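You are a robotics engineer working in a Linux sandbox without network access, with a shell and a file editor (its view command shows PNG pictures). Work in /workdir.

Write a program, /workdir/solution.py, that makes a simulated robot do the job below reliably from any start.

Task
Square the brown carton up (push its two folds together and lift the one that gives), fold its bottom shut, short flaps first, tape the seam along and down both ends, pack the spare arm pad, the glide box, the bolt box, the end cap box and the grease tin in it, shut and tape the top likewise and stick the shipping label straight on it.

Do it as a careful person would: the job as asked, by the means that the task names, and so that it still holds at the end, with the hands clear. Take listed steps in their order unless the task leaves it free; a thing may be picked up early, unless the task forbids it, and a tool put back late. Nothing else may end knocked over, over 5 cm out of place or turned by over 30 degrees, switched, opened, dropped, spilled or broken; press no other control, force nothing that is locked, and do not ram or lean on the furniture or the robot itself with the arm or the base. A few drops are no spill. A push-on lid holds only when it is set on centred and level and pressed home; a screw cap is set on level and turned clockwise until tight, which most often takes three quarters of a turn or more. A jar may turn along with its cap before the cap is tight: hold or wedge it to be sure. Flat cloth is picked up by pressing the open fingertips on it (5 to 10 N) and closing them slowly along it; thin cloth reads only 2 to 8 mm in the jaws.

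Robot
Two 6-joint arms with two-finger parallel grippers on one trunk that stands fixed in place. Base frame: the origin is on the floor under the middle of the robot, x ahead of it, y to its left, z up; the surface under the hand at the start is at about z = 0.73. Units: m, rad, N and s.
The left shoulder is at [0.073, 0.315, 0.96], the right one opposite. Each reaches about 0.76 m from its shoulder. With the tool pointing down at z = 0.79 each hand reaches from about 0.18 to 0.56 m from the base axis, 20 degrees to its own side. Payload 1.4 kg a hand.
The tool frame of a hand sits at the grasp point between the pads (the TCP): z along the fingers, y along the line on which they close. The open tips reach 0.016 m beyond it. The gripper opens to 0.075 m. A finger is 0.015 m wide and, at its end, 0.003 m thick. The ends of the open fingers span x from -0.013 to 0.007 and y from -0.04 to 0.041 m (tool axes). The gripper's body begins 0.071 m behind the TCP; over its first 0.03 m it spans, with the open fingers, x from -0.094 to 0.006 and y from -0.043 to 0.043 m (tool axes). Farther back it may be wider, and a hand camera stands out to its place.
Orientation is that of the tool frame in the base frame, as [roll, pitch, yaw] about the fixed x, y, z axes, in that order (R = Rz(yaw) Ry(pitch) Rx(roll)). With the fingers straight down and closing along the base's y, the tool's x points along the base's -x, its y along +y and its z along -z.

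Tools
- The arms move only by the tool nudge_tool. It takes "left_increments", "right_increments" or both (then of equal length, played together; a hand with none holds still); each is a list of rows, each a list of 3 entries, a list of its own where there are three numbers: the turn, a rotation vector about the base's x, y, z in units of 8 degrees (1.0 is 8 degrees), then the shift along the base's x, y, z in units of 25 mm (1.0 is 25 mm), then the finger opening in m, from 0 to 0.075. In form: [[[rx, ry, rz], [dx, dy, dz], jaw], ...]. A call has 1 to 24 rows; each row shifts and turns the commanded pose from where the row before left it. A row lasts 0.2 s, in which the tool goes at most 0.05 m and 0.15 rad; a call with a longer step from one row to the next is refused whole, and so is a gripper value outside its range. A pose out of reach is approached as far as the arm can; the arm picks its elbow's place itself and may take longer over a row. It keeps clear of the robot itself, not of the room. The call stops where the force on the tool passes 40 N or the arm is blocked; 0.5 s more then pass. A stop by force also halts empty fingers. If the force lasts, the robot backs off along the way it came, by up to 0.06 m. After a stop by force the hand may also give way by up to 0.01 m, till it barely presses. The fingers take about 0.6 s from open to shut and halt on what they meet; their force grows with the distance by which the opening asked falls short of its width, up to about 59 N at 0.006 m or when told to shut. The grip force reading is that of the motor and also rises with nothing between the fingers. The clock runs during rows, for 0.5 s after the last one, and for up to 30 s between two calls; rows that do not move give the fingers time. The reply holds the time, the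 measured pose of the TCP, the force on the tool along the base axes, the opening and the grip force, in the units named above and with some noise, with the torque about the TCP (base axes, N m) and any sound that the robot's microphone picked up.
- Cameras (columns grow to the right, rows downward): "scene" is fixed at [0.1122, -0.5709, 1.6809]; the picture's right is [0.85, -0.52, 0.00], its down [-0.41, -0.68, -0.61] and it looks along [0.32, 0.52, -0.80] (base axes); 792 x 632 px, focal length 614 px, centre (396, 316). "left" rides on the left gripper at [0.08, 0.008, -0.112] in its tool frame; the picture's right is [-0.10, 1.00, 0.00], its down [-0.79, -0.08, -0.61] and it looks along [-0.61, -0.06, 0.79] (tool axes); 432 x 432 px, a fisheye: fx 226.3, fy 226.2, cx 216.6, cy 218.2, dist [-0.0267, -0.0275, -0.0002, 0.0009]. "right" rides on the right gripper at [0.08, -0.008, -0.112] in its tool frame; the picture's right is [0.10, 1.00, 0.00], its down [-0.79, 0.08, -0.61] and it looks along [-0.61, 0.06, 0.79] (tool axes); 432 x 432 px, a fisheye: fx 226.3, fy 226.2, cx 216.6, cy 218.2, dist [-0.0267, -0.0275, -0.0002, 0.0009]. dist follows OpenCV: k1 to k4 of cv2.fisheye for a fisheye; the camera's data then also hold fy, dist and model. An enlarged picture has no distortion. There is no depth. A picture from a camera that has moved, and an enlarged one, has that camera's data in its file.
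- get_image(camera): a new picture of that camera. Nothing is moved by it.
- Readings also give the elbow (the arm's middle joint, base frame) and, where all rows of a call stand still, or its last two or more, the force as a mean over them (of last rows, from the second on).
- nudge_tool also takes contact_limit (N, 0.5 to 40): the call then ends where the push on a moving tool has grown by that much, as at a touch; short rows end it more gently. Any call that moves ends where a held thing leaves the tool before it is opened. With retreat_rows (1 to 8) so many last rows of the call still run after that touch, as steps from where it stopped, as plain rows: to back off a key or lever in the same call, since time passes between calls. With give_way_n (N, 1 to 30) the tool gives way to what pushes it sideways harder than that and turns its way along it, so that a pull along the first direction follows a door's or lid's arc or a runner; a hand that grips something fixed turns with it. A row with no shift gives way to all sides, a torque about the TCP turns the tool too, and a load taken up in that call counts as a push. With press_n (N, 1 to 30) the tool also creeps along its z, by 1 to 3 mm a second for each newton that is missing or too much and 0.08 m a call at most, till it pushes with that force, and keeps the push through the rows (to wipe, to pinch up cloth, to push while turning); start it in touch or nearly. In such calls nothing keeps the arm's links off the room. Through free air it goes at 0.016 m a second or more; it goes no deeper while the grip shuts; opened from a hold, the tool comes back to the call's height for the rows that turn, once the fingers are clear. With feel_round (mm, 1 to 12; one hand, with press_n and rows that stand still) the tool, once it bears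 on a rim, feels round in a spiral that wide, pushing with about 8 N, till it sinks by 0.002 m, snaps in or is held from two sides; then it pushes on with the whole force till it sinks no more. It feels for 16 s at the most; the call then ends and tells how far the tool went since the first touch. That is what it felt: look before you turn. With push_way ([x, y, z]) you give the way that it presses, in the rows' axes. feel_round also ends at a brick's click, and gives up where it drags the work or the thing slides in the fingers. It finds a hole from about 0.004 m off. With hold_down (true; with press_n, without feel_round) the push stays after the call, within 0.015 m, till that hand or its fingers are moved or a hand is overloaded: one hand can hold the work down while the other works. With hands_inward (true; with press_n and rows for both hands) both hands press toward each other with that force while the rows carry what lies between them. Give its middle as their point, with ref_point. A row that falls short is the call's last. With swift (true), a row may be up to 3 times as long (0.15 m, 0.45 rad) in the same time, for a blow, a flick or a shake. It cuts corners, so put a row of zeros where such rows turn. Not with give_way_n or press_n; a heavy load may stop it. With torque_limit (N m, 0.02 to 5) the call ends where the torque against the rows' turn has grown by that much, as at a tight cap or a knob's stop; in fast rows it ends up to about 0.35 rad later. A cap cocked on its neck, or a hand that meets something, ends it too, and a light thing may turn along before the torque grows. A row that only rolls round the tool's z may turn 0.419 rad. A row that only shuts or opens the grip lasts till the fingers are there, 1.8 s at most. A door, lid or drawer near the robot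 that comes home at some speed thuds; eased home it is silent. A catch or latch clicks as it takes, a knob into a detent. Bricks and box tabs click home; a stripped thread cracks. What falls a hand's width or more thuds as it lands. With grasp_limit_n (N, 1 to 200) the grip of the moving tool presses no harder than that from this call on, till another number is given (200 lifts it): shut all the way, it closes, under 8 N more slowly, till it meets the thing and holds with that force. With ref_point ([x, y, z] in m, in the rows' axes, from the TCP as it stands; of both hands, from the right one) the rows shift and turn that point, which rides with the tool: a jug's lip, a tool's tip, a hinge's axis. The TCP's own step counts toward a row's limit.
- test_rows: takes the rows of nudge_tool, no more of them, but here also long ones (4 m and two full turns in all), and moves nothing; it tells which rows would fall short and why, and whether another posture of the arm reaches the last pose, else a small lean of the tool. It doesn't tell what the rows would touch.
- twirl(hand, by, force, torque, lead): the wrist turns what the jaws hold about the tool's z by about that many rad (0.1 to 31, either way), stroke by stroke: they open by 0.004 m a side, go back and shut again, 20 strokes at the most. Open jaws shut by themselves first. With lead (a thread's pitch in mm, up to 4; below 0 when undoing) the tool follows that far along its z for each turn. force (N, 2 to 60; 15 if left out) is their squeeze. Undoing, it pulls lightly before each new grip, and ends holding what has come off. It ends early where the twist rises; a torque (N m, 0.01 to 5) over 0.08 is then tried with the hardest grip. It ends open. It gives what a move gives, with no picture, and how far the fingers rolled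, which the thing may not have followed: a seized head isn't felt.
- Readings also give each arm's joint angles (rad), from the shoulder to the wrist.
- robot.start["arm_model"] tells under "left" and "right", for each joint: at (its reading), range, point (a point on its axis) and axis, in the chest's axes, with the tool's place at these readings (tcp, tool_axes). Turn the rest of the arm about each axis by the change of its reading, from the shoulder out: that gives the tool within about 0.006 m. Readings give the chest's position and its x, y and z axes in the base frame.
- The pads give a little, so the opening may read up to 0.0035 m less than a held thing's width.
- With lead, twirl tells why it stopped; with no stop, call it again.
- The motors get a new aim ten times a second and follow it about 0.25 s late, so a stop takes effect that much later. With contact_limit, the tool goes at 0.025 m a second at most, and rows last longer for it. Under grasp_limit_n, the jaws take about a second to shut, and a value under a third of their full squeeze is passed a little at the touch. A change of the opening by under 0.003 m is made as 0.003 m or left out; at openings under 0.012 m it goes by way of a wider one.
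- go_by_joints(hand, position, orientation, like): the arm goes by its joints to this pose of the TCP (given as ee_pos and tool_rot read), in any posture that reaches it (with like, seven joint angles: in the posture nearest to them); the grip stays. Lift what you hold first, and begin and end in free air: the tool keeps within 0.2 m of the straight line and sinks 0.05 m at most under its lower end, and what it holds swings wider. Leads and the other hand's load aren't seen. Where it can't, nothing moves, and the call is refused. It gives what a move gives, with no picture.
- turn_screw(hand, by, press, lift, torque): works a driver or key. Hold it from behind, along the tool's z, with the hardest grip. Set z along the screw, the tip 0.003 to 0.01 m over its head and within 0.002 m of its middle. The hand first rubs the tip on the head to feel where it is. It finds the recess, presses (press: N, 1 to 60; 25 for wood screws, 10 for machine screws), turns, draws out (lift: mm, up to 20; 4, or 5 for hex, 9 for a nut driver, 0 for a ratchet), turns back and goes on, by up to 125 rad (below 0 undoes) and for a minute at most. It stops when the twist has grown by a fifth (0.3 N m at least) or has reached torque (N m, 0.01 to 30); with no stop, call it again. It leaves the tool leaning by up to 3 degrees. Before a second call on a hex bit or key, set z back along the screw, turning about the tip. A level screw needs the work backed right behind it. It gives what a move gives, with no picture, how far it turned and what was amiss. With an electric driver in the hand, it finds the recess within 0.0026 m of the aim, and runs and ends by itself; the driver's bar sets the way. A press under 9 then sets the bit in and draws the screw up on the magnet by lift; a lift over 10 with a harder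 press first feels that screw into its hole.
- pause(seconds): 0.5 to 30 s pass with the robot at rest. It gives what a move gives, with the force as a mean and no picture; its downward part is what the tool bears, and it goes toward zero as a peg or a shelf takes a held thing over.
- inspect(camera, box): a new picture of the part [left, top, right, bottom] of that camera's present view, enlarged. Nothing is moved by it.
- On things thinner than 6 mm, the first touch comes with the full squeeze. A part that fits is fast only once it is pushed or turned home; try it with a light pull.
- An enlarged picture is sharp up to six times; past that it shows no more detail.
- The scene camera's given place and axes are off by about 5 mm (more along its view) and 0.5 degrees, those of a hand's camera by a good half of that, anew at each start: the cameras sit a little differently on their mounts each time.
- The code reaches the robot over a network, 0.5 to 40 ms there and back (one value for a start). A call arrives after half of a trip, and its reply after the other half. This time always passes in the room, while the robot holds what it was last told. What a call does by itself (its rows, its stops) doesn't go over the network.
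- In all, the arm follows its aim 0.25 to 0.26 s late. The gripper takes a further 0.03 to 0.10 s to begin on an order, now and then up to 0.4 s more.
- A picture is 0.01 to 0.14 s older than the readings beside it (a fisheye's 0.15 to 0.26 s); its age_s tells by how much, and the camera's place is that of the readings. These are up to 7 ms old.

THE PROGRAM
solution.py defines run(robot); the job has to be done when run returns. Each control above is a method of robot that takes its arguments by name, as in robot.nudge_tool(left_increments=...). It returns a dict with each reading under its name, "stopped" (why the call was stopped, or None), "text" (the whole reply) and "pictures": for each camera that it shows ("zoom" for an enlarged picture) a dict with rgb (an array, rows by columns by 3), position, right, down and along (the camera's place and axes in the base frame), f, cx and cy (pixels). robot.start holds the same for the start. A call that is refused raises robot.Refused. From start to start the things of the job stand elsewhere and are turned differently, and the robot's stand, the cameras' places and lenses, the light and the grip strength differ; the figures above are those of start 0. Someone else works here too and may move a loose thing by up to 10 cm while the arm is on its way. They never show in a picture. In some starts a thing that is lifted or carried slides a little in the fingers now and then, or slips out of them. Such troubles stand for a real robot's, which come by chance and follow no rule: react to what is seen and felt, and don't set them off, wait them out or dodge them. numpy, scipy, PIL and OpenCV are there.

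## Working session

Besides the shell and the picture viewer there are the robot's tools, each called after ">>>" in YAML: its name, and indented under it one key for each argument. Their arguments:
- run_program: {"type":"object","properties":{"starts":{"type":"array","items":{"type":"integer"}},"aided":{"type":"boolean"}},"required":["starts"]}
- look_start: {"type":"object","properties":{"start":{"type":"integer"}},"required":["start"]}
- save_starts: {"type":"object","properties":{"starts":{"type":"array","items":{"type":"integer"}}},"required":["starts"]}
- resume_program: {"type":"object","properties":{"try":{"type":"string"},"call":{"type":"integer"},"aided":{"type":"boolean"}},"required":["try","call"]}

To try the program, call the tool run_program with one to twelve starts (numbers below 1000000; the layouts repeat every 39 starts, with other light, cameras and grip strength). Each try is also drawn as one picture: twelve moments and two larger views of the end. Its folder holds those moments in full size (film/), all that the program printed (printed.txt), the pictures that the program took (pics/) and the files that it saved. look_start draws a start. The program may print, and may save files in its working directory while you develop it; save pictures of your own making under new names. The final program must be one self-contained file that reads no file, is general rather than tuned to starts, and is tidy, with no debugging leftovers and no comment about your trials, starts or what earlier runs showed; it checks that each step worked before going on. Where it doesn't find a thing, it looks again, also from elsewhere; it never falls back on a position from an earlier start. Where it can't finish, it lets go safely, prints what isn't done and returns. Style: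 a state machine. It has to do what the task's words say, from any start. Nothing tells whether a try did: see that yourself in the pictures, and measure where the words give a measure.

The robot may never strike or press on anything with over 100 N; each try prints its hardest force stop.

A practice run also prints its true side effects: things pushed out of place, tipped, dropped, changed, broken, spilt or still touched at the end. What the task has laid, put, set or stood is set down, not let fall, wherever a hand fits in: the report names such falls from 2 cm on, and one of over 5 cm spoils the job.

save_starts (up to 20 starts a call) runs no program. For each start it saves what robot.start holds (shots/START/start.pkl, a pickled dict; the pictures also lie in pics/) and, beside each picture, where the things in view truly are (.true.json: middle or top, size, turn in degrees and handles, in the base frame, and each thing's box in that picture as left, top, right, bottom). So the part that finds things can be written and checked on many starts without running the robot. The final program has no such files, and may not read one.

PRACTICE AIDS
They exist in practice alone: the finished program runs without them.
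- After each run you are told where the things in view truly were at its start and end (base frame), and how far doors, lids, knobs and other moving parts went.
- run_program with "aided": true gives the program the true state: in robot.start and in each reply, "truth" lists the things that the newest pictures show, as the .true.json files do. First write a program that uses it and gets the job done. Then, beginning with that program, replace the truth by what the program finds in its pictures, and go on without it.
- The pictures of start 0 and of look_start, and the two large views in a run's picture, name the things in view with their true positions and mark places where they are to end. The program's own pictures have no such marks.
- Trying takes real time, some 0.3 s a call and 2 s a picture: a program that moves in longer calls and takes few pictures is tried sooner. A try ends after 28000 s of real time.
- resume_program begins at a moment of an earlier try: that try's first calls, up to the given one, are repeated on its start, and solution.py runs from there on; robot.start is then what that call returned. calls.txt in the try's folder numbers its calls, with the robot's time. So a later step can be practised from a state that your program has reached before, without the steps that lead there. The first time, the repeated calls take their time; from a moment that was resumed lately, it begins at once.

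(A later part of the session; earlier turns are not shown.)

```bash
cd /workdir; dev/l "5|12|14" 200 | grep -vE "haul|    f[0-9]"; cat dev/spy.py; ls runs/064_start6 runs/064_start6/film | head -50
```

```text
## 064_start12
20 survey met 0.72 gauge  -5.4   0.5  -0.1 mm -0.0 deg | spare -1 1 -0 | glide -2 2 -0 | bolt  -1 2 -0 | end c -2 1 0 | greas -1 1 0 | label -1 -1 0 | order -3 1 0 | gun -1 -0 1 | packi -2 -0 0 | feed
20 == turn_gun t=31
23 find met [0.52] gun at 0.443 -0.386 0.771 7 err -1.8 -0.4 -0.4 mm 1.2 deg
28    grip r dp [ 1 -1 0] F [-0.1 0.2 0.5] jaw 21.7
32 held met 0.49 moved [ 0.2 -0.1 7.2] turned [ 0.3 0.9 -0.2] gun at 0.320 -0.489 0.811 39 err -0.3 -4.9 -5.8 mm -0.1 deg
35    set r dp [1 0 0] F [-0.2 -0.1 -0.1] jaw 21.7
39 find met [0.50] gun at 0.327 -0.487 0.770 41 err -0.7 -1.1 -1.1 mm 1.2 deg
39 == centre t=59
40 carton met [0.90] at 0.371 -0.033 4 open 2 flaps 0/-0/-0/0 err [-2.2 1.2 -0.1] 0.0 tilt 0 open 2.0 bot 0/0/0/-0 top 0/0/0/-0
44 carton met [0.63] at 0.371 -0.032 4 open 2 flaps -0/-0/-0/0 err [-1.7 2.3 -0. ] -0.1 tilt 0 open 2.0 bot 0/0/0/-0 top 0/0/0/-0
57 carton met [0.63] at 0.495 -0.019 -2 open 2 flaps -0/-0/-1/0 err [-1.8 1.8 -0. ] -0.2 tilt 0 open 2.0 bot 0/0/0/-0 top 0/0/0/-0
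58    TROUBLE centre the carton isn't between the boards T[0.494 -0.106 0.737] a[1.00 -0.03 0.00] b-2 tilt 0 open 2.0 bot 0/0/0/-0 top 0/0/0/-0 F [0 0 0] [0 0 0]
63 carton met [0.85] at 0.495 -0.019 -2 open 2 flaps 0/-0/-1/0 err [-2.2 1.5 -0. ] -0.1 tilt -0 open 2.0 bot 0/0/0/-0 top 0/0/0/-0
67 carton met [0.61] at 0.496 -0.019 -2 open 2 flaps -0/-0/-1/0 err [-1.1 2.3 -0. ] -0.3 tilt 0 open 2.0 bot 0/0/0/-0 top 0/0/0/-0
78 carton met [0.73] at 0.514 -0.016 -2 open 2 flaps -0/-0/-1/0 err [-2.1 2.1 -0. ] -0.3 tilt 0 open 2.0 bot 0/0/0/-0 top 0/0/0/-0
78 == squeeze t=101
82 carton met [0.56] at 0.514 -0.016 -2 open 2 flaps -0/-0/-1/0 err [-2.5 1.8 -0. ] -0.2 tilt -0 open 2.0 bot 0/0/0/-0 top 0/0/0/-0
89 clamp left [-31.6 128.3 -2. ] right [ -35.2 -280.5 2.4] floor -1.37 over 3.78 span 408.82
91 clamp left [-31.7 128.3 -2.1] right [ -36.3 -280.5 6.1] floor -1.37 over 7.51 span 408.78
93 clamp left [-31.7 128.3 -2.1] right [ -35.9 -280.2 7.8] floor -1.37 over 9.19 span 408.50
109    gave nearer 16.9 T[0.522 -0.078 0.782] a[1.00 -0.04 0.00] b-2 tilt 0 open 34.8 bot 0/0/0/-0 top 0/0/0/-0 F [ 1 -8 -6] [ 0 7 -1]
112    upright T[0.526 -0.019 0.820] a[1.00 -0.07 -0.01] b-4 tilt -0 open 85.2 bot 0/0/0/-0 top 0/0/0/-0 F [ 1 -3 -6] [0 1 0]
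118 carton met [0.61 0.61] at 0.526 -0.009 -5 open 21 flaps -0/-0/-2/-0 err [-0.6 0.7 -0.1] -0.6 tilt -0 open 20.7 bot 0/0/0/-0 top 0/0/0/-0
118 == square_up t=144
122 carton met [0.69] at 0.524 -0.009 -5 open 21 flaps -0/-0/-1/0 err [-1.9 1.4 -0. ] -0.2 tilt -0 open 20.7 bot 0/0/0/-0 top 0/0/0/-0
132    ninety T[0.528 -0.012 0.819] a[1.00 -0.06 -0.00] b-4 tilt 1 open 87.0 bot 0/0/0/-0 top 0/0/0/-0 F [ 0 0 -4] [ 0 2 -2]
138 carton met [0.63] at 0.527 -0.008 -3 open 74 flaps -0/-1/-2/0 err [-2.4 -2.3 -0. ] -0.3 tilt -1 open 69.4 bot 0/0/0/-0 top 0/0/0/-0
144    over T[0.522 -0.074 0.774] a[1.00 -0.07 0.00] b-4 tilt 0 open 28.3 bot 0/0/0/-0 top 1/0/0/-0 F [0 0 1] [0 0 0]
148 carton met [0.75 0.18 0.18 0.14] at 0.524 0.002 -4 open 29 flaps 0/-1/-1/0 err [-2.4 1.6 1. ] 0.0 tilt 0 open 28.3 bot 0/0/0/-0 top 1/0/0/-0
149    TROUBLE square_up the carton doesn't stay square T[0.522 -0.073 0.774] a[1.00 -0.07 -0.00] b-4 tilt 0 open 28.3 bot 0/0/0/-0 top 1/0/0/-0 F [ 1 0 -1] [0 0 0]
157 carton met [0.66] at 0.525 0.003 -4 open 29 flaps 0/-1/-2/1 err [-2.4 1.8 0.8] -0.2 tilt 0 open 28.3 bot 0/0/0/-0 top 1/0/0/-0
166    ninety T[0.526 -0.003 0.818] a[1.00 -0.09 -0.00] b-5 tilt 0 open 87.6 bot 0/0/0/-0 top 1/0/0/-0 F [ 1 -1 -6] [ 1 2 -2]
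172 carton met [0.41 0.29] at 0.527 -0.037 -4 open 85 flaps 0/-1/-2/1 err [ -3.5 -16. 3.3] -0.3 tilt -1 open 68.8 bot 0/0/0/-0 top 1/0/0/-0
178    over T[0.527 -0.072 0.777] a[1.00 -0.06 -0.00] b-3 tilt 0 open 30.5 bot 0/0/0/-0 top 1/0/0/-0 F [ 1 -1 -2] [ 1 1 -1]
182 carton met [0.74 0.24 0.13 0.18] at 0.529 0.002 -3 open 31 flaps 0/-1/-1/1 err [-2.5 1.5 1. ] 0.0 tilt 0 open 30.5 bot 0/0/0/-0 top 1/0/0/-0
183    TROUBLE square_up the carton doesn't stay square T[0.527 -0.072 0.777] a[1.00 -0.06 0.00] b-4 tilt 0 open 30.5 bot 0/0/0/-0 top 1/0/0/-0 F [0 0 0] [ 1 1 -1]
## 064_start14
20 survey met 0.77 gauge  -3.7   1.0  -0.0 mm  0.1 deg | spare -0 0 -0 | glide -1 -0 -1 | bolt  -0 -0 0 | end c -1 -1 0 | greas -1 -1 0 | label -1 -0 -0 | order -1 -0 0 | gun -1 -1 0 | packi -1 -1 -0 
20 == turn_gun t=29
23 find met [0.57] gun at 0.565 -0.347 0.772 16 err -0.4 -2.2 1.0 mm 0.0 deg
29    grip r dp [ 1 1 -1] F [-0.5 -0.1 1. ] jaw 21.8
33 held met 0.48 moved [-0.1 0.4 0. ] turned [ 0. 3.1 -0. ] gun at 0.464 -0.471 0.817 50 err 1.3 -7.2 0.0 mm 0.2 deg
37    set r dp [0 1 4] F [ 0.2 -0.2 -1.4] jaw 21.8
41 find met [0.64] gun at 0.468 -0.467 0.773 50 err 2.2 -3.2 1.7 mm -0.3 deg
41 == centre t=61
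42 carton met [0.87] at 0.467 0.072 -10 open 2 flaps -0/-0/0/0 err [-0.8 -1.1 0. ] -0.1 tilt 0 open 2.0 bot 0/0/0/-0 top ?/0/0/-0
46 carton met [0.77] at 0.468 0.073 -10 open 2 flaps -0/-0/0/0 err [ 0.2 -0.9 -0.1] -0.2 tilt 0 open 2.0 bot 0/0/0/-0 top ?/0/0/-0
56 carton met [0.70] at 0.504 0.064 2 open 2 flaps 0/-0/0/0 err [-0.5 -1.6 -0.1] -0.0 tilt 0 open 2.0 bot 0/0/0/-0 top ?/0/0/-0
56 == squeeze t=75
60 carton met [0.68] at 0.505 0.066 2 open 2 flaps 0/-0/0/0 err [0.6 0.1 0. ] -0.3 tilt -0 open 2.0 bot 0/0/0/-0 top ?/0/0/-0
67 clamp left [-32.1 128.1 -2.2] right [ -32.8 -284.9 3.7] floor 0.41 over 3.31 span 412.98
69 clamp left [-32.2 127.8 -2.3] right [ -30.9 -284.8 8.3] floor 0.41 over 7.92 span 412.63
85    gave nearer 4.1 T[0.513 -0.004 0.781] a[1.00 0.05 -0.00] b3 tilt -12 open 2.0 bot 0/0/0/-0 top ?/0/0/-0 F [ 1 -8 -6] [-1 10 -2]
91 carton met [0.87 0.30] at 0.507 0.071 1 open 2 flaps -0/-0/0/0 err [ 0.1 -1.7 -0.1] -0.1 tilt -0 open 2.0 bot 0/0/0/-0 top ?/0/0/-0
92    TROUBLE squeeze the carton didn't give T[0.509 -0.012 0.737] a[1.00 0.03 0.00] b2 tilt -0 open 2.0 bot 0/0/0/-0 top ?/0/0/-0 F [0 0 0] [0 0 0]
100 carton met [0.84] at 0.507 0.073 2 open 2 flaps -0/-0/-0/0 err [-0. -0.2 -0.2] 0.0 tilt -0 open 2.0 bot 0/0/0/-0 top ?/0/0/-0
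107 clamp left [-30.5 129.4 -2.6] right [ -30.3 -284.5 3.2] floor 0.24 over 3.00 span 413.91
109 clamp left [-30.5 129.5 -2.6] right [ -33.2 -284.2 6.2] floor 0.24 over 5.95 span 413.71
111 clamp left [-30.5 129.5 -2.6] right [ -30. -284.4 11.4] floor 0.24 over 11.13 span 413.92
131    gave nearer 20.8 T[0.511 0.009 0.782] a[1.00 0.01 0.00] b1 tilt -0 open 34.5 bot 0/0/0/-0 top ?/0/0/-0 F [ 0 -7 -4] [-1 6 0]
134    upright T[0.509 0.069 0.819] a[1.00 0.00 -0.01] b0 tilt 0 open 84.6 bot 0/0/0/-0 top ?/0/0/-0 F [ 0 -2 -4] [0 1 0]
140 carton met [0.77 0.78] at 0.508 0.079 -0 open 18 flaps -0/-0/-0/-0 err [0.5 0.4 0.2] -0.1 tilt -0 open 17.8 bot 0/0/0/-0 top ?/0/0/-0
140 == square_up t=165
144 carton met [0.70] at 0.508 0.081 -0 open 18 flaps -0/-1/-0/0 err [-0.3 2.5 0.2] -0.0 tilt -0 open 17.8 bot 0/0/0/-0 top ?/0/0/-0
153    ninety T[0.509 0.083 0.819] a[1.00 0.01 0.00] b1 tilt 1 open 86.7 bot 0/0/0/-0 top ?/0/0/-0 F [ 0 -1 -5] [ 0 2 -3]
159 carton met [0.29 0.24] at 0.513 -0.044 -0 open 87 flaps -0/-1/0/0 err [ -0.6 -61.6 9.3] -1.9 tilt -2 open 54.9 bot 0/0/0/-0 top ?/0/0/-0
165    over T[0.508 -0.009 0.773] a[1.00 -0.00 -0.00] b-0 tilt -0 open 27.3 bot 0/0/0/-0 top 1/0/0/-0 F [0 0 1] [ 0 1 -1]
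169 carton met [0.15 0.27 0.18 0.18 0.77 0.13 0.12 0.17] at 0.509 0.066 -0 open 28 flaps -0/-1/-0/0 err [ 0.1 -0.4 0.6] -0.2 tilt -0 open 27.3 bot 0/0/0/-0 top 1/0/0/-0
170    TROUBLE square_up the carton doesn't stay square T[0.508 -0.009 0.773] a[1.00 0.00 0.00] b0 tilt -0 open 27.3 bot 0/0/0/-0 top 1/0/0/-0 F [-1 1 1] [ 0 1 -1]
178 carton met [0.68] at 0.509 0.068 -0 open 28 flaps -0/-1/-0/0 err [0.1 1. 0.7] -0.2 tilt -0 open 27.3 bot 0/0/0/-0 top 1/0/0/-0
188    ninety T[0.510 0.065 0.819] a[1.00 0.01 -0.01] b1 tilt 0 open 85.2 bot 0/0/0/-0 top 1/0/0/-0 F [ 0 0 -4] [ 1 3 -4]
194 carton met [0.30 0.26] at 0.514 -0.044 -1 open 87 flaps -0/-1/0/1 err [ -0.8 -62.2 10.3] -1.8 tilt -2 open 55.4 bot 0/0/0/-0 top 1/0/0/-0
200    over T[0.513 -0.003 0.775] a[1.00 0.01 0.00] b0 tilt -0 open 29.3 bot 0/0/0/-0 top 1/0/0/-0 F [0 0 1] [ 0 2 -1]
204 carton met [0.17 0.27 0.20 0.18 0.72 0.13 0.16 0.18] at 0.513 0.070 0 open 30 flaps -1/-2/-0/1 err [ 0.2 -0.4 0.5] -0.3 tilt -0 open 29.3 bot 0/0/0/-0 top 1/0/0/-0
205    TROUBLE square_up the carton doesn't stay square T[0.513 -0.003 0.775] a[1.00 0.01 0.00] b0 tilt -0 open 29.3 bot 0/0/0/-0 top 1/0/0/-0 F [ 0 0 -1] [ 0 2 -1]
## 064_start5
20 survey met 0.75 gauge  -2.2   0.8  -0.0 mm -0.2 deg | spare -2 0 1 | glide -1 -0 -1 | bolt  -0 -1 -4 | end c -0 -1 -2 | greas -1 -0 0 | label 0 -1 -0 | gun 0 -1 0 | packi 0 -1 -0 | feede -1 -0 -0 |
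20 == turn_gun t=29
23 find met [0.58] gun at 0.510 -0.360 0.771 0 err 0.4 -0.5 -0.3 mm 0.4 deg
29    grip r dp [ 0 -1 -1] F [-0.1 0.2 0.7] jaw 21.8
33 held met 0.56 moved [0.7 0.5 3. ] turned [ 0.4 5.6 -0. ] gun at 0.387 -0.458 0.810 48 err -0.2 -2.6 -2.3 mm 0.5 deg
36    set r dp [ 2 -2 2] F [ 0.1 0.1 -1.2] jaw 21.8
40 find met [0.55] gun at 0.391 -0.457 0.770 49 err 0.7 -1.0 -0.7 mm 0.3 deg
40 == centre t=60
41 carton met [0.90] at 0.438 0.025 -0 open 2 flaps 0/0/-0/0 err [-0.6 -0.6 -0.1] 0.0 tilt 0 open 2.0 bot 0/0/0/-0 top 0/0/0/-0
45 carton met [0.81] at 0.438 0.026 -0 open 2 flaps 0/-0/0/0 err [ 0.1 0.2 -0. ] -0.1 tilt 0 open 2.0 bot 0/0/0/-0 top 0/0/0/-0
55 carton met [0.69] at 0.509 0.035 -3 open 2 flaps 0/-0/0/0 err [-0.2 0.6 -0. ] 0.3 tilt 0 open 2.0 bot 0/0/0/-0 top 0/0/0/-0
55 == squeeze t=73
59 carton met [0.73] at 0.510 0.034 -3 open 2 flaps 0/-0/0/0 err [-0.1 0. -0.1] -0.2 tilt 0 open 2.0 bot 0/0/0/-0 top 0/0/0/-0
66 clamp left [-31.1 128.9 0.8] right [ -33.6 -284.6 1.6] floor -0.88 over 2.43 span 413.43
68 clamp left [-31.1 128.8 0.8] right [ -32.1 -284.1 5.7] floor -0.88 over 6.62 span 412.98
70 clamp left [-31.1 128.8 0.8] right [ -31.2 -283. 10. ] floor -0.88 over 10.90 span 411.83
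86    gave nearer 19.5 T[0.509 -0.027 0.781] a[1.00 -0.06 0.00] b-3 tilt 0 open 33.9 bot 0/0/0/-0 top 0/0/0/-0 F [ 0 -8 -5] [0 6 2]
89    upright T[0.512 0.033 0.820] a[1.00 -0.07 -0.01] b-4 tilt 0 open 83.8 bot 0/0/0/-0 top 0/0/0/-0 F [ 0 -3 -5] [ 0 2 -1]
95 carton met [0.79 0.78] at 0.510 0.043 -4 open 21 flaps 0/-0/0/0 err [-0.8 -0.2 0.7] -0.1 tilt -0 open 21.3 bot 0/0/0/-0 top 0/0/0/-0
95 == square_up t=118
99 carton met [0.72] at 0.510 0.043 -4 open 21 flaps 0/-0/0/0 err [-0.8 0.3 0.5] -0.1 tilt -0 open 21.3 bot 0/0/0/-0 top 0/0/0/-0
109    ninety T[0.511 0.045 0.819] a[1.00 -0.06 -0.00] b-3 tilt 1 open 87.0 bot 0/0/0/-0 top 0/0/0/-0 F [ 0 -1 -4] [ 1 2 -2]
115 carton met [0.34 0.31] at 0.512 -0.036 -4 open 92 flaps 0/-0/0/0 err [ -1.4 -35.7 11.1] 0.6 tilt -1 open 55.8 bot 0/0/0/-0 top 0/0/0/-0
121    over T[0.508 -0.023 0.776] a[1.00 -0.09 -0.00] b-5 tilt 0 open 29.8 bot 0/0/0/-0 top 1/0/0/-0 F [0 0 1] [ 0 -1 1]
125 carton met [0.16 0.24 0.15 0.20 0.77 0.27 0.21 0.17] at 0.514 0.051 -5 open 30 flaps 0/0/0/1 err [-0.4 0. -0. ] -0.0 tilt 0 open 29.8 bot 0/0/0/-0 top 1/0/0/-0
126    TROUBLE square_up the carton doesn't stay square T[0.508 -0.023 0.776] a[1.00 -0.09 0.00] b-5 tilt 0 open 29.8 bot 0/0/0/-0 top 1/0/0/-0 F [0 1 0] [ 0 -1 1]
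134 carton met [0.77] at 0.514 0.050 -6 open 29 flaps 0/0/0/1 err [-0.8 0.1 1.4] -0.3 tilt -0 open 28.8 bot 0/0/0/-0 top 1/0/0/-0
144    ninety T[0.513 0.051 0.819] a[1.00 -0.10 0.00] b-6 tilt 1 open 87.4 bot 0/0/0/-0 top 1/0/0/-0 F [ 0 0 -5] [ 1 2 -2]
150 carton met [0.33 0.31] at 0.511 -0.031 -4 open 91 flaps 0/0/0/1 err [ -2.3 -33.8 11.7] 0.5 tilt -1 open 57.1 bot 0/0/0/-0 top 1/0/0/-0
156    over T[0.508 -0.022 0.778] a[1.00 -0.09 0.00] b-5 tilt -0 open 31.2 bot 0/0/0/-0 top 1/0/0/-0 F [0 0 1] [0 0 0]
160 carton met [0.19 0.29 0.17 0.17 0.76 0.23 0.23 0.21] at 0.514 0.051 -5 open 31 flaps 0/0/0/1 err [-0.4 0.2 0.1] -0.0 tilt -0 open 31.2 bot 0/0/0/-0 top 1/0/0/-0
161    TROUBLE square_up the carton doesn't stay square T[0.508 -0.022 0.778] a[1.00 -0.09 0.00] b-5 tilt -0 open 31.2 bot 0/0/0/-0 top 1/0/0/-0 F [0 0 0] [0 0 0]

# ---------------------------------------------------------------- dev only
import pickle, time, base64
np.set_printoptions(precision=1, suppress=True, linewidth=200)
class Spy:
    def __init__(s, robot):
        s.robot, s.start, s.Refused, s.n, s.truth, s.shots = robot, robot.start, robot.Refused, 0, {}, []
        s.log = open('log.txt', 'w'); s.box = None; s.gauge = np.eye(4); s.marks = {}; s.clock = 0
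        s.take(robot.start)
    def take(s, r):
        s.now = r.get('truth') or []
        for t in s.now: s.truth[t['name']] = t
        if s.now: s.box = truth_carton(s.now, s.box)
    def __getattr__(s, name):
        def call(**kw):
            s.n += 1; r = getattr(s.robot, name)(**kw); s.clock = r.get('clock', s.clock)
            if name in ('get_image', 'inspect'): s.take(r)
            odd = {k: v for k, v in r.items() if not (k.startswith(('left_', 'right_', 'chest')) or 'stops so far' in k or 'joints allow' in k or 'times; it' in k or k in ('text', 'clock', 'pictures', 'truth', 'taken', 'arm_model')) and v is not None}
            if odd and not QUIET(odd): log('   !', name, str(odd)[:170])
            return r
        return call
QUIET = lambda odd: False
def log(*a): print(SPY.n, *a, file=SPY.log, flush=True)
def fmt(v):
    if isinstance(v, float): return '%.2f' % v
    if isinstance(v, (list, tuple)): return '[' + ' '.join(map(fmt, v)) + ']'
    if isinstance(v, dict): return '{' + ' '.join(k[:1] + ':' + fmt(x) for k, x in v.items()) + '}'
    return ' '.join(str(v).split())
def true_text():
    if not SPY.box: return ''
    K, th, fl = SPY.box; K = SPY.gauge @ K
    ends = ['/'.join('%.0f' % fl[w, e] if (w, e) in fl else '?' for w in WALLS) for e in (-1, 1)]
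    return 'T[%.3f %.3f %.3f] a[%.2f %.2f %.2f] b%.0f tilt %.0f open %.1f bot %s top %s' % (*K[:3, 3], *K[:3, 0], np.arctan2(-K[0, 1], K[1, 1]) / DEG, np.arcsin(K[2, 1]) / DEG, th / DEG, *ends)
def state_of():
    j = SPY.job; plain = lambda o: {k: v for k, v in o.__dict__.items() if k not in ('robot', 'arms', 'eyes', 'arm', 'scene', 'reply', 'held', 'carton')}
    return dict(job=plain(j), eyes=plain(j.eyes), arms={h: plain(j.arms[h]) for h in HANDS}, held={h: j.arms[h].held and tuple(j.arms[h].held) for h in HANDS},
                carton=j.eyes.carton and tuple(j.eyes.carton), n=SPY.n, gauge=SPY.gauge, box=SPY.box, truth=SPY.truth, reply={k: v for k, v in j.arms.reply.items() if k not in ('pictures', 'text', 'truth')})
def restore(j, st):
    j.__dict__.update(st['job']); j.eyes.__dict__.update(st['eyes']); j.eyes.carton = st['carton'] and Carton(*st['carton'])
    for h in HANDS: j.arms[h].__dict__.update(st['arms'][h]); j.arms[h].held = st['held'][h] and Held(*st['held'][h])
def note(tag, views=None, carton=None, thing=None, **kw):
    text = ' '.join(k + ' ' + fmt(v) for k, v in kw.items())
    if tag == 'survey' and SPY.box:
        E = SPY.job.eyes; SPY.gauge = E.carton.middle() @ inv(SPY.box[0]); SPY.gauge = slid(np.eye(4), (*SPY.gauge[:2, 3], heading(SPY.gauge)))
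        text += ' gauge ' + off(E.carton.middle(), SPY.box[0]); P = _true_poses(SPY.truth.values())
        text += ''.join(' | %s %.0f %.0f %.0f' % (n[:5], *((E.things[n] - SPY.gauge @ P[n])[:2, 3] * 1000), 0 if 'tin' in n else ((heading(E.things[n]) - heading(SPY.gauge @ P[n])) / DEG + 90) % 180 - 90) for n in P)
    if carton:
        M = carton.middle(); text += ' at %.3f %.3f %.0f open %.0f flaps %s' % (*carton.place[:2, 3], heading(carton.place) / DEG, carton.opening / DEG, '/'.join('%.0f' % a for a in carton.flaps / DEG))
        if SPY.box:
            K = SPY.gauge @ SPY.box[0]; text += ' err %s %.1f ' % (fmt((M - K)[:3, 3] * 1000), ((np.arctan2(M[1, 1], M[0, 1]) - np.arctan2(K[1, 1], K[0, 1])) / DEG + 90) % 180 - 90) + true_text()[true_text().index('tilt'):]
    if thing:
        name, pose = thing; P = _true_poses(SPY.truth.values()); text += ' ' + name + ' at %.3f %.3f %.3f %.0f' % (*pose[:3, 3], heading(pose) / DEG) + (' err ' + fmt(off(pose, SPY.gauge @ P[name])) if name in P else '')
    log(tag, text)
    if views:
        pickle.dump(dict(state=state_of(), found=carton and tuple(carton), thing=thing, views=[(v.camera, v.call, v.meta, v.reply) for v in views]), open('n%04d_%s.pkl' % (SPY.n, tag.replace(' ', '_')), 'wb'))
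def say(tag, *hands):
    A = SPY.job.arms
    for h in hands or HANDS:
        T, C = A.pose(h), A[h].goal
        log('  ', tag, h[0], 'dp', fmt(((T - C)[:3, 3] * 1000).round().astype(int)), 'F', fmt(A.force(h)), 'jaw %.1f' % (1000 * A.opening(h)))
def peek(tag, radius=0.27):
    E = SPY.job.eyes
    if not SPY.box: log('  ', tag); return 0
    E.overlook(SPY.box[0][:3, 3], radius); log('  ', tag, true_text(), 'F', *[fmt(SPY.job.arms.force(h).round().astype(int)) for h in HANDS]); return SPY.box[1] / DEG
def mark(state):
    SPY.marks[state] = pickle.loads(pickle.dumps(dict(state_of(), state=state))); pickle.dump(SPY.marks, open('marks.pkl', 'wb')); log('== %s t=%.0f' % (state, SPY.clock))
    return None if state == STOP else state
_view_of = Eyes.view_of
def view_of(self, camera, picture):
    v = _view_of(self, camera, picture); v.call = SPY.n; v.meta = {k: x for k, x in picture.items() if k != 'rgb'}
    v.reply = {k: x for k, x in self.arms.reply.items() if k.startswith(('left_', 'right_'))}; return v
Eyes.view_of = view_of
def spy(job, state):
    global SPY
    SPY = Spy(job.arms.robot); SPY.job = job; job.arms.robot = job.eyes.robot = SPY
    if STATE:
        restore(job, STATE); SPY.n, SPY.gauge, SPY.box, state = STATE['n'], STATE['gauge'], STATE['box'], STATE['state']; SPY.truth = dict(STATE['truth'], **SPY.truth)
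    return job, state
runs/064_start6:
calls.txt
film
film.png
log.txt
marks.pkl
n0020_survey.pkl
n0023_find.pkl
n0033_held.pkl
n0041_find.pkl
n0042_carton.pkl
n0046_carton.pkl
n0058_carton.pkl
n0062_carton.pkl
n0094_carton.pkl
n0098_carton.pkl
n0113_carton.pkl
n0123_carton.pkl
n0132_carton.pkl
n0148_carton.pkl
n0158_carton.pkl
n0164_carton.pkl
n0182_carton.pkl
pics
printed.txt
solution.py

runs/064_start6/film:
00_0s.png
01_21s.png
02_45s.png
03_66s.png
04_82s.png
05_99s.png
06_119s.png
07_142s.png
08_170s.png
09_201s.png
10_243s.png
11_275s.png
```

```bash
cd /workdir; cat src/eyes.py; grep -n "def " dev/job2.py dev/e16.py | head -80
```

```text
# ---------------------------------------------------------------- knowing where things are

ITEMS = ('spare arm pad', 'glide box', 'bolt box', 'grease tin', 'end cap box')
CAMERAS = ('scene',) + HANDS
STRAY_SIGMA = vec(0.007, 0.005, 0.004, 0.05, 0.02, 0.04, 0.003, 0.004, 0.002)
MOUNT_SIGMA = {'scene': vec(0.005, 0.005, 0.008, 0.009, 0.009, 0.009)}
MOUNT_SIGMA['left'] = MOUNT_SIGMA['right'] = vec(0.002, 0.002, 0.003, 0.005, 0.005, 0.005)
SHAKE_SIGMA = vec(0.0007, 0.0007, 0.0007, 0.004, 0.004, 0.004)
WRIST_LEVER = 0.21
FLAT = 2 * DEG
SPREADS = (12, 9, 6, 4, 3, 2, 1.5, 1.3)
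WELL_MET, BARELY_MET = 0.45, 0.25

Held = namedtuple('Held', 'name pose balls weight')


class Eyes:
    """Keeps the places of the carton and the other things, and brings them up to date from pictures."""

    def __init__(self, robot, arms):
        self.robot, self.arms = robot, arms
        self.mount = {camera: np.zeros(6) for camera in CAMERAS}
        self.fitting = {hand: inv(read_pose(robot.start, hand)) @ View(robot.start['pictures'][hand]).pose for hand in HANDS}
        self.scene = View(robot.start['pictures']['scene'])
        self.grey, self.things, self.carton = {}, {}, None

    def camera_pose(self, view, stray, mount):
        if view.camera == 'scene':
            return nudged(view.pose_told, mount)
        return nudged(self.arms[view.camera].true_pose(view.angles, stray) @ self.fitting[view.camera], mount)

    def look(self, *cameras):
        return [self.view_of(camera, self.robot.get_image(camera=camera)['pictures'][camera]) for camera in cameras]

    def overlook(self, point, radius):
        """The fixed camera's enlarged picture of what lies round a point."""
        size = vec(*self.scene.free.shape[::-1])
        half = np.minimum(radius * self.scene.focal / np.linalg.norm(point - self.scene.pose[:3, 3]), size / 2 - 1)
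        middle = np.clip(self.scene.project(point)[0], half, size - half)
        corners = np.r_[middle - half, middle + half].astype(int).tolist()
        return [self.view_of('scene', self.robot.inspect(camera='scene', box=corners)['pictures']['zoom'])]

    def view_of(self, camera, picture):
        """A picture with its camera's true pose, its colours balanced and the arms masked."""
        view = View(picture)
        view.camera, view.pose_told, stray = camera, view.pose, None
        if camera in HANDS:
            view.angles, stray = inverse(camera, view.pose @ inv(self.fitting[camera]))[0], self.arms[camera].stray
        view.pose = self.camera_pose(view, stray, self.mount[camera])
        for hand in HANDS:
            angles, jaw = self.arms.read(hand), self.arms.opening(hand)
            balls = self.arms[hand].balls(angles, jaw, False)
            view.hide_balls(balls[:ARM_BALLS - 3] if hand == camera else balls, 0.008)
            for hull in hand_hulls(jaw, 0.0025) if hand == camera else ():
                view.hide(apply(self.arms.pose(hand), hull))
        if camera not in self.grey:
            self.grey[camera] = view.table_grey()
        view.tints -= self.grey[camera]
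        return view

    def parts(self, *but):
        """All that is known to be there, the held things too, but for those named."""
        poses = dict(self.things)
        poses.update({arm.held.name: self.arms.pose(arm.hand) @ arm.held.pose for arm in self.arms.arm.values() if arm.held})
        parts = [part for name, pose in poses.items() if name not in but for part in placed(pose, SHAPES[name])]
        return parts + (self.carton.parts() if self.carton and 'carton' not in but else [])

    @staticmethod
    def hunt(shape, guess, views, reach, swing):
        """The pose near a guess at which a shape lies best over its colours, and its score."""
        sectors, found = int(np.ceil(swing / 0.4)) or 1, []
        for yaw in np.linspace(-swing, swing, 2 * sectors + 1)[1::2]:
            pose = slid(guess, (0, 0, yaw))
            move, score = search(placed(pose, shape), pose[:3, 3], views, reach, swing / sectors)
            found.append((slid(pose, move), score))
        return max(found, key=lambda pair: pair[1])

    def first_look(self, views):
        """Finds the carton and the boards roughly, each in the picture that shows it best."""
        flat = Carton(np.eye(4), LYING, FLAT, np.zeros(4))
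        wanted = {'carton': (flat.parts(), level(0.45, 0.08, 0), 0.22, 0.8),
                  'order board': (SHAPES['order board'], level(0.52, 0.36, 0), 0.22, 0.6),
                  'packing board': (SHAPES['packing board'], level(0.52, -0.38, 0), 0.22, 0.6)}
        for name, (shape, guess, reach, swing) in wanted.items():
            found = [(self.hunt(shape, guess, [view], reach, swing), view.camera) for view in views]
            (pose, score), _ = max(found, key=lambda one: one[0][1] * (1.5 if one[1] == 'scene' else 1))
            if score < 0.15:
                raise Trouble(f"can't see the {name}")
            self.things[name] = pose
        self.carton = flat._replace(place=self.things.pop('carton'))

    def find_small_things(self, views):
        """Finds what lies on the two boards."""
        order, packing = (raised(self.things[name], BOARD) for name in ('order board', 'packing board'))
        wanted = {name: (SHAPES[name], order, 0 if SHAPES[name][0].disc else np.pi / 2) for name in ITEMS}
        wanted['gun'] = (SHAPES['gun'], raised(packing, GUN_HEIGHT), 0.8)
        wanted['feeder'] = (SHAPES['feeder'] + placed(LABEL_ON_FEEDER, SHAPES['label']), packing, 0.8)
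        for name, (shape, guess, swing) in wanted.items():
            self.things[name], score = self.hunt(shape, guess, views, 0.18, swing)
            if score < 0.05:
                raise Trouble(f"can't see the {name}")
        self.things['label'] = self.things['feeder'] @ LABEL_ON_FEEDER

    def calibrate(self, views, spreads):
        """Fits the strays of the arms, the mounts of the cameras and the places of all things to the pictures."""
        names, carton = list(self.things), self.carton.parts()

        def unpack(x):
            strays = dict(zip(HANDS, x[:18].reshape(2, 9) + np.outer(x[[3, 12]], WRIST_LEVER * np.eye(9)[6])))
            return strays, dict(zip(CAMERAS, x[18:36].reshape(3, 6))), x[36:].reshape(-1, 3)

        def build(x):
            strays, mounts, moves = unpack(x)
            parts = placed(slid(self.carton.place, moves[0]) @ inv(self.carton.place), carton)
            for name, move in zip(names, moves[1:]):
                parts += placed(slid(self.things[name], move), SHAPES[name])
            return parts, [self.camera_pose(view, strays.get(view.camera), mounts[view.camera]) for view in views]

        strays = [self.arms[hand].stray - self.arms[hand].stray[3] * WRIST_LEVER * np.eye(9)[6] for hand in HANDS]
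        x = np.concatenate(strays + [self.mount[camera] for camera in CAMERAS] + [np.zeros(3 + 3 * len(names))])
        sigma = np.concatenate([STRAY_SIGMA] * 2 + [MOUNT_SIGMA[c] for c in CAMERAS] + [(0.03, 0.03, 0.1)] * (1 + len(names)))
        x, _, met = fit(build, x, sigma, views, spreads=spreads, spacing=0.015, likely=0 * x)
        strays, self.mount, moves = unpack(x)
        self.carton = self.carton._replace(place=slid(self.carton.place, moves[0]))
        self.things = {name: slid(self.things[name], move) for name, move in zip(names, moves[1:])}
        for hand in HANDS:
            self.arms[hand].set_stray(strays[hand])
        for view in views:
            view.pose = self.camera_pose(view, strays.get(view.camera), self.mount[view.camera])
        return met

    def fit_carton(self, guess, views, opening, flaps):
        """The carton near a guess that agrees best with the pictures; opening and flaps tell how unsure those are."""
        def carton(x):
            return Carton(slid(guess.place, x), guess.stance, guess.opening + x[3], guess.flaps + x[4:])

        sigma = np.r_[0.02, 0.02, 0.1, opening, np.ones(4) * flaps] + 1e-5
        x, _, met = fit(lambda x: (carton(x).parts(), [view.pose for view in views]), np.zeros(8), sigma, views,
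                        self.parts('carton'), SPREADS)
        return carton(x), met

    def find_carton(self, views, guesses=None, opening=0.0, flaps=0.02):
        """Brings the carton up to date, looking farther round if it isn't where it was thought to be."""
        guesses = guesses or [self.carton]
        found = [self.fit_carton(guess, views, opening, flaps) for guess in guesses]
        if max(met for _, met in found) < WELL_MET:
            for guess in guesses:
                place, _ = self.hunt(placed(inv(guess.place), guess.parts()), guess.place, views, 0.13, 0.8)
                found.append(self.fit_carton(guess._replace(place=place), views, opening, flaps))
        carton, met = max(found, key=lambda pair: pair[1])
        note('carton', met=[m for _, m in found], carton=carton, views=views)  # dev
        if met < BARELY_MET:
            raise Trouble("can't make out the carton")
        self.carton = carton
        return carton

    def adjust(self, shape, pose, sigma, views, *but):
        """The pose near a guess at which a shape agrees best with the pictures; sigma goes by the guess's own axes."""
        cameras = [view.pose for view in views]
        x, _, met = fit(lambda x: (placed(nudged(pose, x), shape), cameras), np.zeros(6), np.add(sigma, 1e-5), views,
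                        self.parts(*but), SPREADS, 0.006)
        return nudged(pose, x), met

    def find(self, name, views):
        """Brings a thing's place up to date, looking farther round if it isn't where it was thought to be."""
        shape, guess, sigma = SHAPES[name], self.things[name], (0.015, 0.015, 0.002, 0, 0, 0.12)
        found = [self.adjust(shape, guess, sigma, views, name)]
        if found[0][1] < WELL_MET:
            guess, _ = self.hunt(shape, guess, views, 0.13, 0 if name == 'grease tin' else np.pi / 2)
            found.append(self.adjust(shape, guess, np.add(sigma, [0, 0, 0.006, 0, 0, 0]), views, name))
        pose, met = max(found, key=lambda pair: pair[1])
        note('find', met=[m for _, m in found], thing=(name, pose), views=views)  # dev
        if met < BARELY_MET:
            raise Trouble(f"can't make out the {name}")
        self.things[name] = pose
        return pose

    def find_held(self, hand, views):
        """Brings up to date how a thing sits in the jaws: it may have slid or swivelled between them."""
        arm, tool_pose = self.arms[hand], self.arms.pose(hand)
        held = arm.held
        sigma = (0.006, 0.001, 0.006, 0.01, 0.1, 0.01)
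        moved_tool, met = self.adjust(placed(held.pose, SHAPES[held.name]), tool_pose, sigma, views, held.name)
        note('held', met=met, thing=(held.name, moved_tool @ held.pose), views=views, moved=(inv(tool_pose) @ moved_tool)[:3, 3] * 1000, turned=rotvec((inv(tool_pose) @ moved_tool)[:3, :3]) / DEG)  # dev
        if met >= BARELY_MET:
            arm.held = held._replace(pose=inv(tool_pose) @ moved_tool @ held.pose)
dev/job2.py:2:def level(K):
dev/job2.py:4:def floor_frame(K,th):
dev/job2.py:6:def poke(C,y,z,side,tilt,fw=15,x=0):
dev/job2.py:8:def least(hand,make,options,margin=0.12):
dev/job2.py:11:def reach(hand,C,y,z,tilt,lo=3,x=0,after=np.eye(4)):
dev/job2.py:15:def corner(a): return vec(-0.12-WIDTH*np.cos(a*DEG)-CARD*np.sin(a*DEG),0.008+WIDTH*np.sin(a*DEG))
dev/job2.py:16:def s_open(g):
dev/job2.py:29:    def press(f,a):
dev/job2.py:34:    def note(tag):
dev/job2.py:36:    def run_way(way,step=0.012): g.move(step=step,**{h:[w[h] for w in way] for h in HANDS})
dev/job2.py:46:    def vee(a,C=C,dz=0,dy=0):
dev/job2.py:61:def s_crease(g):
dev/job2.py:63:    def top(a,dz=0): return reach('left',C,-0.03-WIDTH*np.cos(a*DEG),0.004+0.004*np.sin(a*DEG)+WIDTH*np.sin(a*DEG)+dz,15,10)
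dev/job2.py:73:def s_stand(g):
dev/job2.py:75:    def pusher(h,C,x,z): return least_pose(h,lambda f:C@tip([x,y+SIDE[h]*0.085,z],[np.tan(f*DEG),-SIDE[h]*0.25,-1],-X),range(15,45))
dev/job2.py:79:def least_pose(h,make,options,margin=0.1): return make(least(h,make,options,margin))
dev/job2.py:80:def s_pinch(g):
dev/job2.py:82:    def pinch(h,phi,depth=0.022):
dev/job2.py:90:    def hold(rho,dz=0):
dev/job2.py:93:    def go(way): g.move(**{h:[w[h] for w in way] for h in HANDS})
dev/job2.py:101:def upright(K):
dev/job2.py:103:def on_flap(side,a,r,half,z0,off=0.004):
dev/job2.py:105:def s_short(g):
dev/job2.py:109:    def at(h,a,r=None,off=0.007):
dev/job2.py:112:    def implied(h):
dev/job2.py:127:def s_long(g):
dev/job2.py:130:    def front(a,r=None,off=0.007,y=y,least=35):
dev/job2.py:133:    def back(a,r=None,off=0.007):
dev/job2.py:138:    def stroke(tag,*keys):
dev/job2.py:147:def s_shut(g):
dev/job2.py:152:def s_hold(g):
dev/job2.py:154:    def L(a):
dev/job2.py:159:def true_gun(g):
dev/job2.py:163:def s_tape(g):
dev/job2.py:167:    def step(y,z,al,F,hold=None):
dev/job2.py:192:def s_park(g):
dev/job2.py:197:def s_drag(g):
dev/job2.py:199:    def hands(z,out=0,spin=0,U=U):
dev/job2.py:206:    def where(tag):
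dev/job2.py:216:def side_hands(U,z,out=0):
dev/job2.py:222:def floor(K):
dev/job2.py:224:def slide(g,x,y,yaw):
dev/job2.py:230:def s_pack(g):
dev/job2.py:233:def thing(g,name):
dev/job2.py:235:def board_pose(g):
dev/job2.py:237:def drag_board(g,p,q,f=22):
dev/job2.py:238:    def P(p,dz): return least_pose('left',lambda l:tip(p+dz*Z,[np.tan(l*DEG),0,-1],Y),range(0,60,2))
dev/job2.py:243:def s_board(g):
dev/job2.py:248:def s_items(g):
dev/job2.py:259:def s_packed(g):
dev/job2.py:262:def gun_frame(g):
dev/job2.py:264:def s_gun(g):
dev/job2.py:270:def turn_gun(g,G,Hn,up):
dev/job2.py:275:def take_gun(g,up):
dev/job2.py:281:def run(robot):
dev/e16.py:1:def s_label(g):
dev/e16.py:5:    def grab(L,back=0,up=0): return max((L@tip([-0.057+0.018-back,0,up],[np.cos(phi),0,-np.sin(phi)],s*Y) for s in(-1,)),key=lambda T:inverse('right',T)[1])
dev/e16.py:12:def s_stick(g):
```

```bash
cd /workdir; sed -n 1,104p dev/job2.py; cat runs/064_start6/calls.txt | sed -n 95,200p | cut -c1-160
```

```text
STOP='drag'
def level(K):
    a=K[:3,0]; return frame(rot(Z*np.arctan2(a[1],a[0])),[*K[:2,3],TABLE])
def floor_frame(K,th):
    return level(K@wall_frames(th)['front'])
def poke(C,y,z,side,tilt,fw=15,x=0):
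    return C@tip([x,y,z],[np.tan(fw*DEG),-side*np.tan(tilt*DEG),-1],[-1,0,0])
def least(hand,make,options,margin=0.12):
    m=[inverse(hand,make(o))[1] for o in options]
    return next((o for o,v in zip(options,m) if v>margin),options[int(np.argmax(m))])
def reach(hand,C,y,z,tilt,lo=3,x=0,after=np.eye(4)):
    "poke with the least forward lean that is in reach"
    make=lambda f:poke(C,y,z,SIDE[hand],tilt,f,x)@after
    return make(least(hand,make,np.arange(lo,50,1.0),0.13))
def corner(a): return vec(-0.12-WIDTH*np.cos(a*DEG)-CARD*np.sin(a*DEG),0.008+WIDTH*np.sin(a*DEG))
def s_open(g):
    K,th,_=g.carton(); C=floor_frame(K,th); b=C[:3,1]; x=float(np.clip(0.5-apply(C,[0,-0.3,0])[0],-0.025,0))
    P=lambda h:apply(inv(C)@g.pose(h),0.016*Z)
    L=lambda y,z:reach('left',C,y,z,30,3,x); R=lambda y,z,t=0:reach('right',C,y,z,t,6,x)
    if not g.mount:
        g.swing(left=L(0.12,0.07),right=R(-0.23,0.08),jaws=dict(left=0,right=0)); calibrate(g,'left'); calibrate(g,'right')
    g.move(left=L(0.13,0.025),right=R(-0.299,0.03)); g.settle(*HANDS)
    el=fold_edge(g,'left',C@shift(x,0,0),0.12,0.002)-0.12; er=fold_edge(g,'right',C@shift(x,0,0),-0.29,0.012)+0.29; log('edges',round(el,4),round(er,4))
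    g.move(left=L(0.128+el,0.02),right=R(-0.299+er,0.025)); g.settle(*HANDS)
    g.move(left=L(0.128+el,-0.005),right=R(-0.299+er,-0.005),step=0.008)
    zl,zr=P('left')[2],P('right')[2]+0.001
    g.push['left']=-3*Z
    g.move(left=g.goal['left'],right=R(-0.28+er,zr),step=0.005); yl,yr=P('left')[1],P('right')[1]; log('clamp %.4f %.4f %.4f z %.4f %.4f'%(yl-el,yr-er,yl-yr,zl,zr))
    def press(f,a):
        g.push['left']=-3*Z-f*b; g.push['right']=f*b
        y,z=corner(a)-corner(2)+[yr+0.00033*f,zr]
        return dict(left=L(yl-0.00033*f,zl-0.003),right=R(y,z))
    gap=lambda:np.linalg.norm(P('left')-P('right'))-yl+yr
    def note(tag):
        K,t,_=g.carton(tag); log('   ',tag,g.load('left').round(1),g.load('right').round(1),'open %.1f'%(t/DEG),'gap %.1f'%(1000*gap()),'tilt %.1f'%(K[2,1]/DEG),'y %.3f'%apply(inv(C),floor_frame(K,t)[:3,3])[1]); return t/DEG
    def run_way(way,step=0.012): g.move(step=step,**{h:[w[h] for w in way] for h in HANDS})
    for f,a in ((5,2),(10,3),(10,11),(15,11),(20,11),(25,12),(30,12)):
        g.move(step=0.008,**press(f,a))
        if gap()<-0.012-0.001*f: log('slip'); return
        if f>10 and note('f%d'%f)>5: break
    for f,a in ((20,16),(12,22),(5,35)): g.move(step=0.008,**press(f,a))
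    if note('gave')<10: return
    run_way([press(2,a) for a in range(40,86,5)]); note('upright')
    run_way([press(0,a) for a in range(80,20,-10)],0.025)
    C=C@shift(0,yl-el-0.126,0); Cl=C@shift(0,el,0); C=C@shift(0,er,0); down=shift(0,-0.07,0)
    def vee(a,C=C,dz=0,dy=0):
        t=np.interp(a,[40,90],[25,32]); y,z=corner(a)+[dy,dz]
        return reach('right',C,y+0.03*np.cos(t*DEG)+0.06*np.sin(t*DEG)**2/np.cos(t*DEG)*np.interp(a,[60,90],[1,0]),z-0.03*np.sin(t*DEG),t,15,x)
    g.move(right=[R(-0.30,0.085,15),R(-0.30,0.13,25)])
    g.move(right=reach('right',C,-0.275,0.12,25,15,x),jaws=dict(right=0.06))
    g.move(right=vee(15,dy=-0.025),step=0.015)
    g.move(right=vee(15,dy=0.005),step=0.01); g.push['right']=3*b
    g.rows(dict(right=[vee(a) for a in range(18,62,4)]))
    g.push['right']=1.5*b-2*Z
    g.rows(dict(right=[vee(a) for a in range(62,91,4)])); note('90')
    g.push['left']=0*Z; g.push['right']=1.5*b-1*Z; C1=C@down
    g.move(left=reach('left',Cl,0.126,0.018,30,13,x),right=vee(90),step=0.008)
    g.move(left=reach('left',Cl@down,0.122,0.018,30,13,x),right=vee(90,C1),step=0.012)
    g.push['right']=1.5*b-3*Z; g.move(right=vee(92,C1))
    return 'crease'
def s_crease(g):
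    K,th,_=g.carton(); C=floor_frame(K,th); b=C[:3,1]
    def top(a,dz=0): return reach('left',C,-0.03-WIDTH*np.cos(a*DEG),0.004+0.004*np.sin(a*DEG)+WIDTH*np.sin(a*DEG)+dz,15,10)
    g.move(left=[reach('left',C,0.16,0.05,30,15),reach('left',C,0.16,0.21,30,15),top(th/DEG,0.03)]); g.carton('leftover')
    g.move(left=top(th/DEG,-0.002),step=0.008); g.push['left']=-4*Z+1*b; g.move(left=g.goal['left']); g.say('press')
    g.push['right']=0*Z
    g.move(right=[shift(*(-0.03*b+0.02*Z))@g.goal['right'],shift(*(-0.09*b+0.07*Z))@g.goal['right']]); g.carton('handed')
    g.rows(dict(left=[top(a) for a in range(92,113,4)])); g.push['left']=-1*Z; g.carton('112')
    g.rows(dict(left=[top(a) for a in range(116,141,4)])); g.say('over',['left']); g.carton('over')
    g.push['left']=0*Z
    g.rows(dict(left=[top(a,0.006) for a in range(136,102,-4)]+[top(100,0.03),top(100,0.07)])); g.carton('free')
    return 'stand'
def s_stand(g):
    K,th,_=g.carton(); C=level(K); y=-0.085*np.cos(th); D=frame(np.eye(3),[0.55,C[1,3],TABLE]); D[:3,:3]=rot(Z*np.arctan2(C[1,3],0.55))
    def pusher(h,C,x,z): return least_pose(h,lambda f:C@tip([x,y+SIDE[h]*0.085,z],[np.tan(f*DEG),-SIDE[h]*0.25,-1],-X),range(15,45))
    g.move(**{h:pusher(h,C,-0.17,0.22) for h in HANDS},jaws=dict(left=0,right=0)); g.move(**{h:pusher(h,C,-0.165,0.16) for h in HANDS})
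    g.move(step=0.015,**{h:[pusher(h,C,-0.145,0.16),pusher(h,D,-0.145,0.16)] for h in HANDS}); g.carton('pushed')
    return 'pinch'
def least_pose(h,make,options,margin=0.1): return make(least(h,make,options,margin))
def s_pinch(g):
    K,th,_=g.carton(); C=level(K); W=wall_frames(th); s=vec(0,-np.cos(th),np.sin(th))
    def pinch(h,phi,depth=0.022):
        z=np.cos(phi*DEG)*X-np.sin(phi*DEG)*s
        return C@tip([-0.133+depth,SIDE[h]*0.122,K[2,3]-TABLE],z,-s-0.3*X)
    phi={h:least(h,lambda p:pinch(h,p,-0.015),range(24,60,2),0.06) for h in HANDS}; log(phi)
    g.move(**{h:[shift(0,0,0.05)@pinch(h,45,-0.04),pinch(h,phi[h],-0.015)] for h in HANDS},jaws=dict(left=0.05,right=0.05)); g.settle(*HANDS); g.say('before'); g.carton('before')
    g.move(step=0.012,**{h:pinch(h,phi[h]) for h in HANDS}); g.carton('in')
    g.grip(n=5,left=0,right=0,kw=dict(grasp_limit_n=20)); g.say('pinch'); g.carton('pinch')
    P0=apply(C,[-0.111,0,K[2,3]-TABLE]); yaw0=np.arctan2(C[1,0],C[0,0]); goal=vec(0.45,-0.02); YAW=42*DEG
    def hold(rho,dz=0):
        u=rho/90; rho*=DEG; z=TABLE+0.248*np.sin(rho)+0.089*np.cos(rho)+dz; xy=P0[:2]+(goal-P0[:2])*min(1,u*1.8)
        return {h:frame(rot(Z*(yaw0+(YAW-yaw0)*u**2))@rot(Y*rho),[*xy,z])@tool([-0.007,SIDE[h]*0.122,0],[np.cos(phi[h]*DEG),0,-np.sin(phi[h]*DEG)],-Z-0.3*X)@shift(0,0,-0.008) for h in HANDS}
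    def go(way): g.move(**{h:[w[h] for w in way] for h in HANDS})
    go([hold(r,0.015) for r in np.linspace(4,44,11)]+[hold(48,0.008),hold(50,0)]); g.say('up'); g.carton('up')
    for h in HANDS:
        g.grip(n=2,**{h:0.016}); phi[h]=-24; g.move(**{h:hold(50)[h]}); g.grip(n=4,**{h:0}); g.say('regrip'); g.carton('regrip')
    go([hold(r,0.006) for r in np.linspace(54,90,10)]); g.say('erect'); g.carton('erect'); go([hold(90,-0.002)])
    g.grip(n=2,left=0.03,right=0.03); g.carton('let')
    g.move(**{h:shift(0,0,0.04)@g.goal[h] for h in HANDS}); g.carton('clear')
    return 'short'
def upright(K):
    return shift(0,0,K[2,3]-TABLE)@floor(K)
def on_flap(side,a,r,half,z0,off=0.004):
    a*=DEG; return side*(half-r*np.sin(a)+off*np.cos(a)),z0+r*np.cos(a)+off*np.sin(a)
95 117.4 s nudge_tool
96 117.5 s inspect
97 117.5 s get_image
98 117.5 s get_image
99 119.1 s nudge_tool
100 120.2 s nudge_tool
101 121.7 s nudge_tool
102 123.1 s nudge_tool
103 124.4 s nudge_tool
104 125.9 s nudge_tool
105 129.0 s nudge_tool
106 131.6 s nudge_tool
107 131.6 s inspect
108 133.2 s nudge_tool
109 136.9 s nudge_tool
110 138.0 s nudge_tool
111 141.8 s nudge_tool
112 141.8 s inspect
113 141.8 s get_image
114 144.8 s nudge_tool
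115 146.1 s nudge_tool
116 148.0 s nudge_tool
117 150.2 s nudge_tool
118 152.5 s nudge_tool
119 152.5 s inspect
120 155.9 s nudge_tool
121 155.9 s inspect
122 155.9 s get_image
123 156.0 s get_image
124 161.7 s inspect
125 162.6 s nudge_tool
126 164.8 s nudge_tool
127 166.7 s nudge_tool
128 170.2 s nudge_tool
129 173.4 s nudge_tool
130 173.4 s inspect
131 173.5 s get_image
132 173.5 s get_image
133 175.1 s nudge_tool
134 176.2 s nudge_tool
135 177.3 s nudge_tool
136 178.9 s nudge_tool
137 180.2 s nudge_tool
138 181.5 s nudge_tool
139 183.1 s nudge_tool
140 185.8 s nudge_tool
141 188.3 s nudge_tool
142 188.3 s inspect
143 189.9 s nudge_tool
144 192.7 s nudge_tool
145 193.8 s nudge_tool
146 197.5 s nudge_tool
147 197.5 s inspect
148 197.6 s get_image
149 199.8 s nudge_tool
150 201.1 s nudge_tool
151 203.0 s nudge_tool
152 205.2 s nudge_tool
153 207.5 s nudge_tool
154 207.5 s inspect
155 210.9 s nudge_tool
156 210.9 s inspect
157 210.9 s get_image
158 211.0 s get_image
159 218.2 s nudge_tool
160 220.1 s nudge_tool
161 223.4 s nudge_tool
162 223.5 s inspect
163 223.5 s get_image
164 223.5 s get_image
165 224.7 s nudge_tool
166 225.4 s nudge_tool
167 226.2 s nudge_tool
168 227.7 s nudge_tool
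169 228.8 s nudge_tool
170 229.9 s nudge_tool
171 234.1 s nudge_tool
172 238.2 s nudge_tool
173 238.2 s inspect
174 238.3 s inspect
175 239.1 s nudge_tool
176 240.8 s nudge_tool
177 242.9 s nudge_tool
178 246.0 s nudge_tool
179 250.0 s nudge_tool
180 250.0 s inspect
181 250.0 s get_image
182 250.1 s get_image
183 253.3 s nudge_tool
184 254.5 s nudge_tool
185 255.6 s nudge_tool
186 257.1 s nudge_tool
187 258.2 s nudge_tool
188 259.4 s nudge_tool
189 263.3 s nudge_tool
190 267.3 s nudge_tool
191 267.3 s inspect
192 267.3 s inspect
193 268.1 s nudge_tool
194 269.8 s nudge_tool
195 271.9 s nudge_tool
196 274.7 s nudge_tool
```

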